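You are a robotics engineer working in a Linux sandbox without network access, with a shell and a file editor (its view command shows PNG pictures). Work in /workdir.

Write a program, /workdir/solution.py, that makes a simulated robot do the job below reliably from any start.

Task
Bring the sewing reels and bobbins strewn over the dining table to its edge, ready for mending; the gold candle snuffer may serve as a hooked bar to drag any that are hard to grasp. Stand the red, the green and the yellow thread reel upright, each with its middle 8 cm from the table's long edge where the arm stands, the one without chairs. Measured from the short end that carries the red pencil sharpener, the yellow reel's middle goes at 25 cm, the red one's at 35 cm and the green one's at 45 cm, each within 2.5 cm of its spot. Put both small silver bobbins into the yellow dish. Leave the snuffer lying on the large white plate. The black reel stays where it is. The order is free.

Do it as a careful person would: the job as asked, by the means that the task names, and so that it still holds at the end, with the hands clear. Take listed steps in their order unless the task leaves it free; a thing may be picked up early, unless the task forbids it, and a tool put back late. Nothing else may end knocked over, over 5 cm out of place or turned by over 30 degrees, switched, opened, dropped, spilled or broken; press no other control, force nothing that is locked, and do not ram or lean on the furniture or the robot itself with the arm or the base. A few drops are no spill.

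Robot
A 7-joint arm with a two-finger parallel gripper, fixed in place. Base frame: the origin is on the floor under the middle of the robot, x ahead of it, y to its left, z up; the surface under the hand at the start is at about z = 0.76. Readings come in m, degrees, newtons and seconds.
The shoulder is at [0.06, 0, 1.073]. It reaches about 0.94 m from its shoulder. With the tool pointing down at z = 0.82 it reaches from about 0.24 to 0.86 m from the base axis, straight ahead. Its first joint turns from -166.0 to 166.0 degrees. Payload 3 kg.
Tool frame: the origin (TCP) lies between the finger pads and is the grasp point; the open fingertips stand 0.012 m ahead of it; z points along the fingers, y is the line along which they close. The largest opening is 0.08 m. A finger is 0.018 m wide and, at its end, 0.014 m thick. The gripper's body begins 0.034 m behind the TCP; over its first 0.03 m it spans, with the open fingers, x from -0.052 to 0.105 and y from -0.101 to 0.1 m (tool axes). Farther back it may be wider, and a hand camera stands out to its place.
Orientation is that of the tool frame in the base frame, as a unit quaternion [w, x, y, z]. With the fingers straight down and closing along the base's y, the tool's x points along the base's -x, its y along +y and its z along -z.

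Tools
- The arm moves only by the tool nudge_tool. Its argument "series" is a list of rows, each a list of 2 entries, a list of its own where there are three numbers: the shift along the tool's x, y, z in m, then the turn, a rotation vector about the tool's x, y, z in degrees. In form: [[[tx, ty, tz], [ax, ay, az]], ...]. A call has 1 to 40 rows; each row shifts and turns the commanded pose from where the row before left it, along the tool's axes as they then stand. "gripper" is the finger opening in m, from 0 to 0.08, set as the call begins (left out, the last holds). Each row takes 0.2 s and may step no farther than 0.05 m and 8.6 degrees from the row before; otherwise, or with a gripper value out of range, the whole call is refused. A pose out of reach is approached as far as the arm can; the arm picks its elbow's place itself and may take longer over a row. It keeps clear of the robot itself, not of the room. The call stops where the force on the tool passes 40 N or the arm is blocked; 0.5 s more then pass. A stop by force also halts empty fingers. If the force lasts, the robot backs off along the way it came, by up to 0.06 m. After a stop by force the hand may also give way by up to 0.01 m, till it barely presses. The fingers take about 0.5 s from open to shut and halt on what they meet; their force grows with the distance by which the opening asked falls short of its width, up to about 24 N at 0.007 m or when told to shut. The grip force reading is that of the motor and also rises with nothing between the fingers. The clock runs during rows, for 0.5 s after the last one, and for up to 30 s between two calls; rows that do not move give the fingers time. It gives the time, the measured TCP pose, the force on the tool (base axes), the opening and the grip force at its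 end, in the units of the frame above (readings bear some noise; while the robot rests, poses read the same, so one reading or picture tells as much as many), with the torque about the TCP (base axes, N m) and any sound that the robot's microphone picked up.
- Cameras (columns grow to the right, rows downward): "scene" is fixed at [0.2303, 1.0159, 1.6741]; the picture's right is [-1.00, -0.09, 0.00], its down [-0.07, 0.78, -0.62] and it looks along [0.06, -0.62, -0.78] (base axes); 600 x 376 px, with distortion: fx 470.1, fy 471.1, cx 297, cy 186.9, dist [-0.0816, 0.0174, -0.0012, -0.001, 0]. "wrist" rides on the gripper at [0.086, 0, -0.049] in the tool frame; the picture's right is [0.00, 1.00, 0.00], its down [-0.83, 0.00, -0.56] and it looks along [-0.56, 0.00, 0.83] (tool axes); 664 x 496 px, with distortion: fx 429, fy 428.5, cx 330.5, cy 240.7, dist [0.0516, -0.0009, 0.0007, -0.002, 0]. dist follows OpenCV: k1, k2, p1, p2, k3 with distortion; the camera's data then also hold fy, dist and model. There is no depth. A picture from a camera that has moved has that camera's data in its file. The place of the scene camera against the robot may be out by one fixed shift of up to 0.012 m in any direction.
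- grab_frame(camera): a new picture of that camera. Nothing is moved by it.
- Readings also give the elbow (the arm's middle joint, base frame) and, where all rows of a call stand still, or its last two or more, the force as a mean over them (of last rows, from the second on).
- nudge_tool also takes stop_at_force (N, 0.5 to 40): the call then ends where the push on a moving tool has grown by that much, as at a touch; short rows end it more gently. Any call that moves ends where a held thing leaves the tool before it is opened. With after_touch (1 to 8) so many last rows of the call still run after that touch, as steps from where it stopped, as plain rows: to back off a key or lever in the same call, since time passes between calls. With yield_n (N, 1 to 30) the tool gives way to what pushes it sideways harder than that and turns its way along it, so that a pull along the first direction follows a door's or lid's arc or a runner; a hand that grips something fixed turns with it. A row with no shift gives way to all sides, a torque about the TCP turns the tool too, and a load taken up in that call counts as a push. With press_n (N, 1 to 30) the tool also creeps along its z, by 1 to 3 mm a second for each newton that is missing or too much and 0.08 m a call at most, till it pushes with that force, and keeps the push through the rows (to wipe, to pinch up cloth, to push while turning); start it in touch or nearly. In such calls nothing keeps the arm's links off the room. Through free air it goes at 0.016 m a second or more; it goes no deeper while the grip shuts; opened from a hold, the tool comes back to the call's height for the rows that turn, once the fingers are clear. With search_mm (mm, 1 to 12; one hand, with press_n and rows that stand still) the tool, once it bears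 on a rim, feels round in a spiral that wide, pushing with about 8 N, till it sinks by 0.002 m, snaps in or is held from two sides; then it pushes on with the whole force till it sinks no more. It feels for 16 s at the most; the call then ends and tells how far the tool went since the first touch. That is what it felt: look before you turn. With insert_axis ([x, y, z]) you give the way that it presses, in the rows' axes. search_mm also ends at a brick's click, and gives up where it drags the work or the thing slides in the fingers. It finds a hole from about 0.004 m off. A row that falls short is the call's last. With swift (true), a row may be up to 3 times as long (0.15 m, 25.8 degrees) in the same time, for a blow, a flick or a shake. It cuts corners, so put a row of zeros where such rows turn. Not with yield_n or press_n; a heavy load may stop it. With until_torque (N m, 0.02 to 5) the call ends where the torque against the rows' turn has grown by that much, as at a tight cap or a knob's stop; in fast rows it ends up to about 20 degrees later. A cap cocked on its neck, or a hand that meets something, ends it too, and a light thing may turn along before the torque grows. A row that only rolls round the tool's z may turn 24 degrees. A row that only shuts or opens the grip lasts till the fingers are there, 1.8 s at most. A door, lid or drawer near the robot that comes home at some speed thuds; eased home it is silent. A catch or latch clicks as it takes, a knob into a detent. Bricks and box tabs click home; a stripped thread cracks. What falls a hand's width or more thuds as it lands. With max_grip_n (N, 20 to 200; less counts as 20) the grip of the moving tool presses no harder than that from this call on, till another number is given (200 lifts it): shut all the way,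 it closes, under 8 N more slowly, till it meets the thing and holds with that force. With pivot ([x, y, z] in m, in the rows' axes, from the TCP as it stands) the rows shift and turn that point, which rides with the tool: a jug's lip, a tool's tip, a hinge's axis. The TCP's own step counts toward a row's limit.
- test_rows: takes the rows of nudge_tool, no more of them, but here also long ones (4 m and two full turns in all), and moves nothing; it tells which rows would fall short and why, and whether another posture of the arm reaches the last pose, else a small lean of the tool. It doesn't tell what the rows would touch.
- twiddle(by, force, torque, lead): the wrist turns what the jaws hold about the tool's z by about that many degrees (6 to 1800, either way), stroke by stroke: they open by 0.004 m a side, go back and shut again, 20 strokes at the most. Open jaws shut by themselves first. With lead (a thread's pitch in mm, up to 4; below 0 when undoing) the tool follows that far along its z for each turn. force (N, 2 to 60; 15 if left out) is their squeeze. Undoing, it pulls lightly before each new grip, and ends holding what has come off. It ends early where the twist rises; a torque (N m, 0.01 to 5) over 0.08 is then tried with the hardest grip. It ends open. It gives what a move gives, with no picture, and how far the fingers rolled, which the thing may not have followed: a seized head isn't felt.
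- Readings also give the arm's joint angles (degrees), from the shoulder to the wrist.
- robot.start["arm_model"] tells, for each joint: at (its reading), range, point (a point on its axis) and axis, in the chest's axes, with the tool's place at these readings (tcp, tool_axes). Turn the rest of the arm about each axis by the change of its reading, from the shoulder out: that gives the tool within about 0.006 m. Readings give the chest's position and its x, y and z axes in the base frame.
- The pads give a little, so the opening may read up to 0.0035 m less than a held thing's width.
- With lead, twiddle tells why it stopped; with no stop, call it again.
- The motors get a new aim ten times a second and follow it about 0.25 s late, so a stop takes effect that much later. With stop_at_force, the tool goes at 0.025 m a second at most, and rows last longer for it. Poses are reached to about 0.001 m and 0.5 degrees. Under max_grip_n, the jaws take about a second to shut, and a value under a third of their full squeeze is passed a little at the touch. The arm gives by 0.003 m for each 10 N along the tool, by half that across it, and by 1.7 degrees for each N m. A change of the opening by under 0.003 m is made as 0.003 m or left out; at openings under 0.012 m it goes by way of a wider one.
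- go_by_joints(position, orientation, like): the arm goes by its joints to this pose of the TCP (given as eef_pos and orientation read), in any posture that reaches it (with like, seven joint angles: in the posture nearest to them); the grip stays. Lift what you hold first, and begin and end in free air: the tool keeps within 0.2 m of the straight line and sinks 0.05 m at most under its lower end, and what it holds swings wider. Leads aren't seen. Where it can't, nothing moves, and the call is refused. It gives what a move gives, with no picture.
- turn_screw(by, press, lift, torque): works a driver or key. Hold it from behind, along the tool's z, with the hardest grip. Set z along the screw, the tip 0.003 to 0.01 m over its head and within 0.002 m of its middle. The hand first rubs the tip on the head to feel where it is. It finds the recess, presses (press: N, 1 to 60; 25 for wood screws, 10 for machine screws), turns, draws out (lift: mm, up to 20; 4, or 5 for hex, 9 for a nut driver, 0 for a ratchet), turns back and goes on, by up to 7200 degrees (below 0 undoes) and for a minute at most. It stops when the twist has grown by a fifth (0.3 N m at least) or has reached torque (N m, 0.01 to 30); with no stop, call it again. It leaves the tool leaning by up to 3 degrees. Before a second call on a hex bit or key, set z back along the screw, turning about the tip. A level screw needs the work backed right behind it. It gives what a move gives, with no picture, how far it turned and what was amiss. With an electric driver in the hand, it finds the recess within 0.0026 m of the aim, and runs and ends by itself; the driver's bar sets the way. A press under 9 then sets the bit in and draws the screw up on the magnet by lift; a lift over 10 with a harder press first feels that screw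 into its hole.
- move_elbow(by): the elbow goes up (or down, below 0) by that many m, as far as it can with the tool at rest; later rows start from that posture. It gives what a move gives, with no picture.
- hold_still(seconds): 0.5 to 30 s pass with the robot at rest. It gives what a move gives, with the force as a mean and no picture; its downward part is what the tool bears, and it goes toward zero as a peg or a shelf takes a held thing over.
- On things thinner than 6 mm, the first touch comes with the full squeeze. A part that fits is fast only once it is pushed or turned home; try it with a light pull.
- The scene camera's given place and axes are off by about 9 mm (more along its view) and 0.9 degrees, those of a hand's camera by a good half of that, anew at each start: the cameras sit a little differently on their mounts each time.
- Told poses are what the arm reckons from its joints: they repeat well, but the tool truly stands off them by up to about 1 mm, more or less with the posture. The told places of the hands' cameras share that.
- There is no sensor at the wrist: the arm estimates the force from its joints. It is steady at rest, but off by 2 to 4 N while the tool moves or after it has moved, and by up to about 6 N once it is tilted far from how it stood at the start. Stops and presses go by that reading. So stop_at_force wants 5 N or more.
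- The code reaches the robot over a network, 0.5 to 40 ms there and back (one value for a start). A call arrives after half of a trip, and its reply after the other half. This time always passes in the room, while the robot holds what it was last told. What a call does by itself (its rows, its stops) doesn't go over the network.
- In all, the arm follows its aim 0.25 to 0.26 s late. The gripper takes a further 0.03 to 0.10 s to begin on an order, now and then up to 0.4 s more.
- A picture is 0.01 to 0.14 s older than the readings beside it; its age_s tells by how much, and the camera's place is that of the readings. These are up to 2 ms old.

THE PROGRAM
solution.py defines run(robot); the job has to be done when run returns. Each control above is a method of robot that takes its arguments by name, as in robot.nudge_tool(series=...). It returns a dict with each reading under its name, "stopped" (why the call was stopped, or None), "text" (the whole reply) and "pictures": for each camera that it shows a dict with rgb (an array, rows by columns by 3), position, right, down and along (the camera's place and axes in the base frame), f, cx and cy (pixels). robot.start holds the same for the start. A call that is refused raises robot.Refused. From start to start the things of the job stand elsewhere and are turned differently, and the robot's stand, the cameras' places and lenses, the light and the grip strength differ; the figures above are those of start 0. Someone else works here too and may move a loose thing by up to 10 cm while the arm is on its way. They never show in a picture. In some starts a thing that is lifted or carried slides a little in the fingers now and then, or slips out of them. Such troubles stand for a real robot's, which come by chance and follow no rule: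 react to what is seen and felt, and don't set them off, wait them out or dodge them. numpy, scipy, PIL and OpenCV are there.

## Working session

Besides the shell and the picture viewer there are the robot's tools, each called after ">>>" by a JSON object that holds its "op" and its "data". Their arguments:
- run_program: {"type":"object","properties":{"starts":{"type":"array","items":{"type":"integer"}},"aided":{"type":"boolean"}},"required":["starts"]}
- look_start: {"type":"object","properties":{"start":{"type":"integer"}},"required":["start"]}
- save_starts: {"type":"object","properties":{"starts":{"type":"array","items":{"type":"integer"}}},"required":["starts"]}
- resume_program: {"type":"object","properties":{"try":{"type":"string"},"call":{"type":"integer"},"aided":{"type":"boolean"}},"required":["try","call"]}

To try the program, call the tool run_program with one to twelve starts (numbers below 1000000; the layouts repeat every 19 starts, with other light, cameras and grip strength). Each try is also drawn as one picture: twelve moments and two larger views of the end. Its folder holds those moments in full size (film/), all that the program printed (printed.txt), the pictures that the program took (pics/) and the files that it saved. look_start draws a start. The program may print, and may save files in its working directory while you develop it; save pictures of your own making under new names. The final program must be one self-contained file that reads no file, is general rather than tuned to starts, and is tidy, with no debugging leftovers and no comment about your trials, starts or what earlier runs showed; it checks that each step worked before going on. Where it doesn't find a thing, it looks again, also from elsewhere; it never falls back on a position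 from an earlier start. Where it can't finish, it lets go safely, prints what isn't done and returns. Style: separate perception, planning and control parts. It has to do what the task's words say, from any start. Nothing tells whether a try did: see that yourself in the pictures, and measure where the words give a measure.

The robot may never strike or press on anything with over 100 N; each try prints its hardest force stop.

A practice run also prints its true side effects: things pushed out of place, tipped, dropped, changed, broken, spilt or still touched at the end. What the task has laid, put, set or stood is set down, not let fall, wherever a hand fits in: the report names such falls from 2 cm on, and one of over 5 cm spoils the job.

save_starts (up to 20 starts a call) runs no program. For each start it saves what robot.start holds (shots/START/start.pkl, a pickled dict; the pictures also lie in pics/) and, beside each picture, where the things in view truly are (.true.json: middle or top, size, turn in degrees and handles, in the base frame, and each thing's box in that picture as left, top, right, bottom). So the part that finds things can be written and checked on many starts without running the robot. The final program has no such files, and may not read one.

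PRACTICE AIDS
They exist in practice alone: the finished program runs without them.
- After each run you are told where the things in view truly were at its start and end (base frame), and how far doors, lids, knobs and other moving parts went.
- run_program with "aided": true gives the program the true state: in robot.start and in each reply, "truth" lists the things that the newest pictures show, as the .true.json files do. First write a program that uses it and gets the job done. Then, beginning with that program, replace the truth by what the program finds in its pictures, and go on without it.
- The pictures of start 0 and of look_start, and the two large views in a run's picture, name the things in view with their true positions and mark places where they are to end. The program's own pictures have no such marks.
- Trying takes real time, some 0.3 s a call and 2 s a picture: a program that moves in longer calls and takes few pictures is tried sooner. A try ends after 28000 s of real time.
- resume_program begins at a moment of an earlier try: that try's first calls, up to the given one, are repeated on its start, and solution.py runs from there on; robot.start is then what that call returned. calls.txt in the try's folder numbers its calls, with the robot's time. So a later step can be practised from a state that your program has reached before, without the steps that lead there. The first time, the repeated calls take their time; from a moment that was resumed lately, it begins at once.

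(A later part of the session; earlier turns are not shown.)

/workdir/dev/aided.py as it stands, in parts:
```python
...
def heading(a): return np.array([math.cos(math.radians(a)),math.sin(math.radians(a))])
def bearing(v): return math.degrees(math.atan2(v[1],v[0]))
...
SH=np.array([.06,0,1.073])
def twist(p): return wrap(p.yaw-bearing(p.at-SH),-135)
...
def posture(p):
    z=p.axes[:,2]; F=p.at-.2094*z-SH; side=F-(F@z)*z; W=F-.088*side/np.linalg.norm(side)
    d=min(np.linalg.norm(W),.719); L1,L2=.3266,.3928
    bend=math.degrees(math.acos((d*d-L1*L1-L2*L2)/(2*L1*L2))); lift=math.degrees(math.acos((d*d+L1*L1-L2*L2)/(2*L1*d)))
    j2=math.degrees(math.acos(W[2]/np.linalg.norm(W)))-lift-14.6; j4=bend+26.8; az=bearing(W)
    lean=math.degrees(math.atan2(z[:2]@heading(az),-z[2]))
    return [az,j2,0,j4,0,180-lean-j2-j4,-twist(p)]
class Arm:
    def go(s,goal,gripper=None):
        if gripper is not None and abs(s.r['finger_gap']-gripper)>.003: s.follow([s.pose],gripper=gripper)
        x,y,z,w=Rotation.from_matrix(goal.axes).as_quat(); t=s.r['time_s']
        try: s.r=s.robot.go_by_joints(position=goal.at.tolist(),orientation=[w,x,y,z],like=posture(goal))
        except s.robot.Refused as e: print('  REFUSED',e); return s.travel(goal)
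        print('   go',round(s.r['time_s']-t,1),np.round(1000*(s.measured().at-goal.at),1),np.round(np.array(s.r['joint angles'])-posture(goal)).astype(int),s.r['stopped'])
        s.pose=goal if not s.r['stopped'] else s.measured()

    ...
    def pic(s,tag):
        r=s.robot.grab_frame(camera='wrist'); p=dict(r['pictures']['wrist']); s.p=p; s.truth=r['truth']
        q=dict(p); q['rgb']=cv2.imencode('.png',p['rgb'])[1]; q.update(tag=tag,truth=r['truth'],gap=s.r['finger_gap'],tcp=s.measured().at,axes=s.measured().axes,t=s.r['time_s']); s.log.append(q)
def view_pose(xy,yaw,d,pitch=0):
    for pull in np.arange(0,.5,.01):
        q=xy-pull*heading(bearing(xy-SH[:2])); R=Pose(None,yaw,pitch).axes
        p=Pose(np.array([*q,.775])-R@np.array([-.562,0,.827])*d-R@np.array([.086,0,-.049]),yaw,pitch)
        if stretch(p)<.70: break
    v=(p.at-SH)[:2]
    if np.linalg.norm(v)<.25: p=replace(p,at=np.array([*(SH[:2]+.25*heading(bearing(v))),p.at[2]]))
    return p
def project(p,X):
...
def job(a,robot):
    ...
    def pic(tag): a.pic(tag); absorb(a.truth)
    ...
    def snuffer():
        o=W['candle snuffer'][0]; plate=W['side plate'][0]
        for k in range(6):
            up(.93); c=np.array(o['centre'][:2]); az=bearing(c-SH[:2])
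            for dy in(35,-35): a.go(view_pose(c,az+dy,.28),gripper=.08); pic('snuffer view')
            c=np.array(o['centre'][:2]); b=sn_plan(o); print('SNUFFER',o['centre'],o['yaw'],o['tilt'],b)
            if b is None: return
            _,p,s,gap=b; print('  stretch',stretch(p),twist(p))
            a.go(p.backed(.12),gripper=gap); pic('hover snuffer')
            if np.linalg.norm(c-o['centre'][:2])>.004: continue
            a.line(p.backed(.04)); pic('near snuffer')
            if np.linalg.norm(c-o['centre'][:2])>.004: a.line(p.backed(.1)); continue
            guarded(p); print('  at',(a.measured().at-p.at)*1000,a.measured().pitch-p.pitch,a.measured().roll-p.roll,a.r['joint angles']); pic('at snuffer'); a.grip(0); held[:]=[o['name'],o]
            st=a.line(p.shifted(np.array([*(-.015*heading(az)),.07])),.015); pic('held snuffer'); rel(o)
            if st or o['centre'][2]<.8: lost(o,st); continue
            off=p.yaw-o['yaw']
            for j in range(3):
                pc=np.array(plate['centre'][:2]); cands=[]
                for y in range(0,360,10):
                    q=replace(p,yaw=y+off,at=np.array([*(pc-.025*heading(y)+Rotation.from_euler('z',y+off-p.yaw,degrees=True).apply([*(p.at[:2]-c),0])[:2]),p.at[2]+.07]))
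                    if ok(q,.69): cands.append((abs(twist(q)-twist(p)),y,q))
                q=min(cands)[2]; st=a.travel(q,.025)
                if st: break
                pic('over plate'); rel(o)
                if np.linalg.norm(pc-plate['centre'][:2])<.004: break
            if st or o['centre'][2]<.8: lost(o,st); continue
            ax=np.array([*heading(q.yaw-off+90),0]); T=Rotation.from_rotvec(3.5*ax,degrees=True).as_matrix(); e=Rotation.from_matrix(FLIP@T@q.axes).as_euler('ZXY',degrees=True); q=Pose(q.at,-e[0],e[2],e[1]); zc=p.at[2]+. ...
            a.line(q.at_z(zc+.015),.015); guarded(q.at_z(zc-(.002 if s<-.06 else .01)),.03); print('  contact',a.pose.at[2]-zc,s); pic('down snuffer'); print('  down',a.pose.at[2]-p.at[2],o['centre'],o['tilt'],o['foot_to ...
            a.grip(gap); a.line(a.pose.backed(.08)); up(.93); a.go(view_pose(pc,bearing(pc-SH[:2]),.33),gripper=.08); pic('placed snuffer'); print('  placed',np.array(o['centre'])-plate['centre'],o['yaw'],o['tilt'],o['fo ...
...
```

>>> {"op": "run_program", "data": {"starts": [35,0,9,13], "aided": true}}

```text
start 35: the program ran to its end; ended at 160 s after 137 calls; force stops 0; side effects: none; picture: runs/007_start35/film.png
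truly, at the start (base frame, m): reel of thread middle [0.512, 0.102, 0.78], turned 93.0 degrees; front of the dining table top [0.035, 0.578, 0.76], turned -44.0 degrees; reel of thread middle [0.206, 0.299, 0.78], turned 60.0 degrees; reel of thread middle [0.252, 0.402, 0.78], turned -152.0 degrees; bobbin middle [0.335, 0.448, 0.766], turned -99.0 degrees; sweet dish middle [0.173, 0.371, 0.778], turned 37.0 degrees; bobbin middle [0.617, 0.104, 0.766], turned -68.0 degrees; candle snuffer middle [0.6, 0.667, 0.774], turned 139.0 degrees; side plate middle [0.035, 0.588, 0.77], turned 54.0 degrees; sponge middle [0.534, 0.402, 0.776]; long lighter middle [0.43, 0.554, 0.77], turned 46.0 degrees; long lighter button middle [0.418, 0.542, 0.784], slid to -0.0 (shut 0.0, open 0.005); tin of shoe polish middle [0.62, 0.291, 0.768], turned -44.0 degrees; shoe brush middle [0.704, 0.377, 0.778], turned -34.0 degrees
truly, at the end (base frame, m): reel of thread middle [0.5, 0.052, 0.78], turned 84.0 degrees; front of the dining table top [0.035, 0.578, 0.76], turned -44.0 degrees; reel of thread middle [0.428, 0.122, 0.78], turned -27.0 degrees; reel of thread middle [0.356, 0.191, 0.78], turned -163.0 degrees; bobbin middle [0.178, 0.381, 0.77], turned -83.0 degrees; sweet dish middle [0.173, 0.371, 0.778], turned 38.0 degrees; candle snuffer middle [0.059, 0.602, 0.791], turned -170.0 degrees; side plate middle [0.035, 0.588, 0.77], turned 54.0 degrees; reel of thread middle [0.675, -0.012, 0.78], turned -44.0 degrees; tin of shoe polish middle [0.62, 0.291, 0.768], turned -44.0 degrees; sponge middle [0.534, 0.402, 0.776]
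truly, parts that move: long lighter button slides from 0 (shut) to 5 (open) mm: -0 at the start, -0 to -0 on the way, -0 at the end; tv remote three key slides from 0 (shut) to 2 (open) mm: -0 at the start, -0 to -0 on the way, -0 at the end; tv remote two key slides from 0 (shut) to 2 (open) mm: -0 at the start, -0 to -0 on the way, -0 at the end; tv remote one key slides from 0 (shut) to 2 (open) mm: -0 at the start, -0 to -0 on the way, -0 at the end; pencil sharpener crank turns from 0 (shut) to 360 (open) degrees: 0 at the start, 0 to 0 on the way, 0 at the end; tv remote channel down key slides from 0 (shut) to 2 (open) mm: -0 at the start, -0 to -0 on the way, -0 at the end; tv remote channel up key slides from 0 (shut) to 2 (open) mm: -0 at the start, -0 to -0 on the way, -0 at the end; calculator equals key slides from 0 (shut) to 2 (open) mm: -0 at the start, -0 to -0 on the way, -0 at the end

start 0: the program ran to its end; ended at 149 s after 137 calls; force stops 0; side effects: none; picture: runs/007_start0/film.png
truly, at the start (base frame, m): reel of thread middle [0.504, 0.412, 0.78], turned -41.0 degrees; front of the dining table top [0.136, 0.631, 0.76], turned -38.0 degrees; reel of thread middle [0.485, 0.322, 0.78], turned -52.0 degrees; reel of thread middle [0.415, 0.448, 0.78], turned -74.0 degrees; bobbin middle [0.336, 0.534, 0.766], turned -49.0 degrees; sweet dish middle [0.326, 0.382, 0.778], turned 125.0 degrees; bobbin middle [0.713, 0.118, 0.766], turned -166.0 degrees; candle snuffer middle [0.56, 0.588, 0.774], turned -138.0 degrees; side plate middle [0.118, 0.616, 0.77], turned -157.0 degrees; sponge middle [0.649, 0.506, 0.776]; long lighter middle [0.531, 0.647, 0.77], turned 52.0 degrees; long lighter button middle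 [0.52, 0.634, 0.784], slid to -0.0 (shut 0.0, open 0.005)
truly, at the end (base frame, m): reel of thread middle [0.653, 0.157, 0.78], turned -69.0 degrees; front of the dining table top [0.136, 0.631, 0.76], turned -38.0 degrees; reel of thread middle [0.575, 0.218, 0.78], turned -66.0 degrees; reel of thread middle [0.497, 0.281, 0.78], turned -93.0 degrees; bobbin middle [0.332, 0.391, 0.77], turned -57.0 degrees; sweet dish middle [0.326, 0.383, 0.778], turned 125.0 degrees; bobbin middle [0.319, 0.373, 0.77], turned -121.0 degrees; candle snuffer middle [0.122, 0.642, 0.791], turned -100.0 degrees; side plate middle [0.118, 0.616, 0.77], turned -157.0 degrees; reel of thread middle [0.831, 0.108, 0.78], turned -38.0 degrees; tin of shoe polish middle [0.746, 0.404, 0.768], turned -38.0 degrees; sponge middle [0.649, 0.506, 0.776]
truly, parts that move: long lighter button slides from 0 (shut) to 5 (open) mm: -0 at the start, -0 to -0 on the way, -0 at the end; tv remote two key slides from 0 (shut) to 2 (open) mm: -0 at the start, -0 to -0 on the way, -0 at the end; tv remote three key slides from 0 (shut) to 2 (open) mm: -0 at the start, -0 to -0 on the way, -0 at the end; calculator equals key slides from 0 (shut) to 2 (open) mm: -0 at the start, -0 to -0 on the way, -0 at the end; calculator back key slides from 0 (shut) to 2 (open) mm: -0 at the start, -0 to -0 on the way, -0 at the end; tv remote one key slides from 0 (shut) to 2 (open) mm: -0 at the start, -0 to -0 on the way, -0 at the end; calculator zero key slides from 0 (shut) to 2 (open) mm: -0 at the start, -0 to -0 on the way, -0 at the end; pencil sharpener crank turns from 0 (shut) to 360 (open) degrees: 0 at the start, 0 to 0 on the way, 0 at the end

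start 9: the program ran to its end; ended at 162 s after 140 calls; force stops 0; side effects: none; picture: runs/007_start9/film.png
truly, at the start (base frame, m): reel of thread middle [0.42, 0.256, 0.78], turned 115.0 degrees; front of the dining table top [0.019, 0.394, 0.76], turned -7.0 degrees; reel of thread middle [0.275, 0.461, 0.78], turned -167.0 degrees; reel of thread middle [0.438, 0.393, 0.78], turned -168.0 degrees; bobbin middle [0.378, 0.361, 0.766], turned 6.0 degrees; sweet dish middle [0.287, 0.301, 0.778], turned 45.0 degrees; bobbin middle [0.689, 0.321, 0.766], turned 32.0 degrees; candle snuffer middle [0.525, 0.749, 0.774], turned 7.0 degrees; side plate middle [0.032, 0.406, 0.77], turned -162.0 degrees
truly, at the end (base frame, m): reel of thread middle [0.707, 0.254, 0.78], turned 100.0 degrees; front of the dining table top [0.019, 0.394, 0.76], turned -7.0 degrees; reel of thread middle [0.609, 0.267, 0.78], turned 155.0 degrees; reel of thread middle [0.508, 0.279, 0.78], turned 177.0 degrees; bobbin middle [0.294, 0.31, 0.77], turned 8.0 degrees; sweet dish middle [0.286, 0.302, 0.778], turned 44.0 degrees; bobbin middle [0.279, 0.292, 0.77], turned 58.0 degrees; candle snuffer middle [0.016, 0.386, 0.791], turned 50.0 degrees; side plate middle [0.032, 0.406, 0.77], turned -163.0 degrees; reel of thread middle [0.885, 0.314, 0.78], turned -7.0 degrees; tin of shoe polish middle [0.658, 0.522, 0.768], turned -7.0 degrees; sponge middle [0.521, 0.558, 0.776]
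truly, parts that move: calculator clear key slides from 0 (shut) to 2 (open) mm: -0 at the start, -0 to -0 on the way, -0 at the end; calculator zero key slides from 0 (shut) to 2 (open) mm: -0 at the start, -0 to -0 on the way, -0 at the end; calculator back key slides from 0 (shut) to 2 (open) mm: -0 at the start, -0 to -0 on the way, -0 at the end; calculator equals key slides from 0 (shut) to 2 (open) mm: -0 at the start, -0 to -0 on the way, -0 at the end; calculator one key slides from 0 (shut) to 2 (open) mm: -0 at the start, -0 to -0 on the way, -0 at the end; calculator two key slides from 0 (shut) to 2 (open) mm: -0 at the start, -0 to -0 on the way, -0 at the end; calculator three key slides from 0 (shut) to 2 (open) mm: -0 at the start, -0 to -0 on the way, -0 at the end; tv remote one key slides from 0 (shut) to 2 (open) mm: -0 at the start, -0 to -0 on the way, -0 at the end

start 13: the program ran to its end; ended at 164 s after 149 calls; force stops 0; side effects: none; picture: runs/007_start13/film.png
truly, at the start (base frame, m): reel of thread middle [0.657, 0.042, 0.78], turned -169.0 degrees; front of the dining table top [0.199, 0.637, 0.76], turned -49.0 degrees; reel of thread middle [0.435, 0.406, 0.78], turned 117.0 degrees; reel of thread middle [0.362, 0.313, 0.78], turned 18.0 degrees; bobbin middle [0.504, 0.424, 0.766], turned 169.0 degrees; sweet dish middle [0.329, 0.438, 0.778], turned 114.0 degrees; bobbin middle [0.771, 0.113, 0.766], turned -63.0 degrees; candle snuffer middle [0.682, 0.558, 0.774], turned 46.0 degrees; side plate middle [0.124, 0.708, 0.77], turned -91.0 degrees; long lighter middle [0.591, 0.581, 0.77], turned 41.0 degrees; long lighter button middle [0.577, 0.569, 0.784], slid to -0.0 (shut 0.0, open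 0.005); sponge middle [0.681, 0.421, 0.776]; tv remote channel down key middle [0.389, 0.767, 0.779], slid to -0.0 (shut 0.0, open 0.002)
truly, at the end (base frame, m): reel of thread middle [0.617, 0.073, 0.78], turned -162.0 degrees; reel of thread middle [0.551, 0.148, 0.78], turned 87.0 degrees; reel of thread middle [0.485, 0.224, 0.78], turned 0.0 degrees; reel of thread middle [0.788, -0.004, 0.78], turned -49.0 degrees; tin of shoe polish middle [0.758, 0.302, 0.768], turned -49.0 degrees; sponge middle [0.681, 0.421, 0.776]
truly, parts that move: long lighter button slides from 0 (shut) to 5 (open) mm: -0 at the start, -0 to -0 on the way, -0 at the end; tv remote channel down key slides from 0 (shut) to 2 (open) mm: -0 at the start, -0 to -0 on the way, -0 at the end; tv remote three key slides from 0 (shut) to 2 (open) mm: -0 at the start, -0 to -0 on the way, -0 at the end; tv remote two key slides from 0 (shut) to 2 (open) mm: -0 at the start, -0 to -0 on the way, -0 at the end; tv remote one key slides from 0 (shut) to 2 (open) mm: -0 at the start, -0 to -0 on the way, -0 at the end; calculator equals key slides from 0 (shut) to 2 (open) mm: -0 at the start, -0 to -0 on the way, -0 at the end; pencil sharpener crank turns from 0 (shut) to 360 (open) degrees: 0 at the start, 0 to 0 on the way, 0 at the end; tv remote channel up key slides from 0 (shut) to 2 (open) mm: -0 at the start, -0 to -0 on the way, -0 at the end
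```

```bash
cd /workdir; ds=$(ls -d runs/* | tail -4); grep "   go" $(echo $ds | cut -d' ' -f1)/dbg.txt | head -16; for d in $ds; do echo == $d; grep -v "^view\|grip 0\|   go.*None\|in hand\|stopped in row [0-9]*: the force\|^\[arr\|^REEL" $d/dbg.txt | cut -c1-220; done
```

```text
   go 1.9 [-0.5  0.1 -0.3] [-6  0  6  0  0  0  0] None
   go 2.2 [-0.8  0.5  0.1] [ 1  0 -1  0  0  0  0] None
   go 2.3 [-0.6  0.2 -0.6] [0 0 0 0 0 0 0] None
   go 3.1 [ 0.3 -0.3 -0.2] [0 0 0 0 0 0 0] None
   go 2.1 [-0.  -0.3  0.1] [ 6  0 -6  0  0 -1  0] None
   go 2.4 [-0.3  0.4 -0.5] [-1  0  2  0  0  0  0] None
   go 3.5 [-0.3  0.1 -0.1] [-2  0  3  0 -2  0  1] None
   go 2.1 [-1.  0.  0.] [-2  0  3  0 -1  0  1] None
   go 7.0 [-0.6  0.3  0.2] [-1  0  2  0  0  0  0] None
   go 3.1 [ 0.4 -0.   0.1] [-2  0  2  0 -1  0  1] None
   go 2.1 [ 0.5 -0.8 -0.4] [0 0 0 0 0 0 0] None
   go 1.3 [ 1.  -0.3  0.1] [0 0 0 0 0 0 0] None
   go 2.1 [ 1.2 -0.9 -0.2] [-1  0  1  0 -1  0  1] None
   go 1.2 [ 0.1 -0.2  0.2] [ 1  0 -1  0  0  0  0] None
   go 1.7 [-1.4  1.1  0.1] [-1  0  1  0 -1  0  0] None
   go 2.6 [-0.3  0.  -0.1] [ 0  0 -1  0  0  0  0] None
== runs/007_start0
BOBBIN [0.336, 0.534, 0.766]
  placed [ 0.006  0.009 -0.008] 0 124.0
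BOBBIN [0.713, 0.118, 0.766]
  placed [-0.007 -0.01  -0.008] 0 125.0
  placed [0.575, 0.218, 0.78] 0
  placed [0.497, 0.281, 0.78] 0
  placed [0.653, 0.157, 0.78] 0
SNUFFER [0.56, 0.588, 0.774] -138.0 0 (5.572695720262827, Pose(at=array([0.5881, 0.6133, 0.7759]), yaw=42.0, pitch=-15, roll=0), -0.04, 0.031)
  stretch 0.6806841942404575 -7.2695720262826455
  at [-0.3525  0.4415 -0.3034] 0.12971076779796853 0.008130350124819889 [50.0, 65.0, -0.7, 64.1, -2.4, 36.1, 9.8]
  contact 0.0019315557654638882 -0.04
  down 0.019796555765463908 [0.122, 0.642, 0.791] 4 [0.772, 0.81]
  placed [0.004 0.026 0.021] -100.0 7 [0.771, 0.811]
== runs/007_start13
BOBBIN [0.504, 0.424, 0.766]
  placed [ 0.006  0.011 -0.008] 0 115.0
BOBBIN [0.771, 0.113, 0.766]
   ! 74.3 err [1.2 0.9 4.3]  [-0.1, 0.6, 0.3] 0.0187 [37.5, 16.1, 19.8, 135.5, -9.7, 30.1, 6.7] []
  placed [-0.004 -0.01  -0.008] 0 115.0
  placed [0.485, 0.224, 0.78] 0
  placed [0.617, 0.073, 0.78] 0
  placed [0.551, 0.148, 0.78] 0
SNUFFER [0.682, 0.558, 0.774] 46.0 0 (4.043182064533501, Pose(at=array([0.6532, 0.5282, 0.7754]), yaw=46.0, pitch=-10, roll=0), -0.04, 0.031)
  stretch 0.6798265768661115 4.318206453350115
  at [ 0.3507 -0.4278  0.4271] 0.2355813915093421 -0.09585130624896956 [41.3, 63.8, 0.4, 64.5, 0.7, 41.9, -5.0]
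  contact 0.0011620694883450744 -0.04
  down 0.019027069488345094 [0.124, 0.682, 0.791] 2 [0.773, 0.809]
  placed [ 0.    -0.026  0.021] 90.0 2 [0.773, 0.809]
== runs/007_start35
BOBBIN [0.335, 0.448, 0.766]
  placed [ 0.005  0.01  -0.008] 0 37.0
BOBBIN [0.617, 0.104, 0.766]
  placed [-0.003 -0.012 -0.008] 0 38.0
  placed [0.5, 0.052, 0.78] 0
  placed [0.356, 0.191, 0.78] 0
  placed [0.428, 0.122, 0.78] 0
SNUFFER [0.6, 0.667, 0.774] 139.0 0 (42.43048394381375, Pose(at=array([0.5504, 0.706 , 0.7826]), yaw=139.0, pitch=0, roll=24), 0.063, 0.0195)
  stretch 0.7073657859800164 83.785515980056
  at [-0.1855  0.0471  0.0207] 0.20316188553333514 0.10527075752584025 [55.2, 75.6, 0.5, 46.7, -5.8, 33.9, -79.4]
  contact 0.002638686506417187 0.063
  down 0.014220686506417168 [0.059, 0.602, 0.791] 3 [0.773, 0.81]
  placed [0.024 0.014 0.021] -170.0 2 [0.773, 0.81]
== runs/007_start9
  REFUSED it found no way there; nothing moved
   ! 8.1 err [108.7  59.3   1. ]  [1.8, -0.1, 0.2] 0.0799 [160.5, -26.2, -37.4, 139.1, -16.2, 65.0, 37.5] []
  REFUSED it found no way there; nothing moved
  REFUSED it found no way there; nothing moved
   ! 33.4 err [111.8  82.5  -0.7]  [1.5, 0.6, -1.2] 0.0799 [163.8, -6.3, -42.4, 128.8, -5.3, 56.1, 42.8] []
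BOBBIN [0.378, 0.361, 0.766]
  placed [ 0.008  0.009 -0.008] 0 44.0
BOBBIN [0.689, 0.321, 0.766]
  placed [-0.007 -0.01  -0.008] 0 44.0
  placed [0.609, 0.267, 0.78] 0
  placed [0.707, 0.254, 0.78] 0
  placed [0.508, 0.279, 0.78] 0
SNUFFER [0.525, 0.749, 0.774] 7.0 0 (22.436783651415464, Pose(at=array([0.448 , 0.739 , 0.7784]), yaw=187.0, pitch=35, roll=3), -0.07, 0.031)
  stretch 0.6961122126635422 124.70135205816831
  at [-0.1888  0.5326  0.6756] 0.17094467439807914 0.04563428564732286 [76.8, 73.1, -20.1, 54.8, -19.4, 37.2, -98.5]
   ! 147.5 err [ 1.9 11.5  0.3]  [0.8, 2.1, -0.8] 0.0148 [143.8, -3.6, -35.4, 163.3, -94.1, 30.3, -31.3] []
  contact 0.00028060815179864473 -0.07
  down 0.019975608151798663 [0.016, 0.386, 0.792] 1 [0.776, 0.809]
   ! 152.3 err [ 22.   30.9 -60.9]  [-0.6, 1.2, -1.3] 0.0308 [142.3, 7.4, -33.4, 160.4, -105.4, 22.2, -16.5] []
   ! 153.0 err [   0.     0.  -115.7]  [-0.6, 0.6, -0.5] 0.0308 [142.1, 4.6, -33.7, 161.6, -103.0, 23.1, -20.1] []
  placed [-0.016 -0.02   0.021] 50.0 2 [0.773, 0.81]
```

```bash
cd /workdir; python3 - <<'E'
s=open('dev/aided.py').read()
s=s.replace("""    v=(p.at-SH)[:2]
""","""    v=(p.at-SH)[:2]
    if bearing(v)>105: v=np.linalg.norm(v)*heading(105); p=replace(p,at=np.array([*(SH[:2]+v),p.at[2]]))
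""")
s=s.replace("cands.append((abs(twist(q)-twist(p)),y,q))","cands.append((abs(twist(q)-twist(p))+5*max(0,posture(q)[0]-95),y,q))")
s=s.replace("                pic('over plate')","                a.go(q); pic('over plate')")
open('dev/aided.py','w').write(s)
E
cp dev/aided.py solution.py
```

```text
(no output)
```

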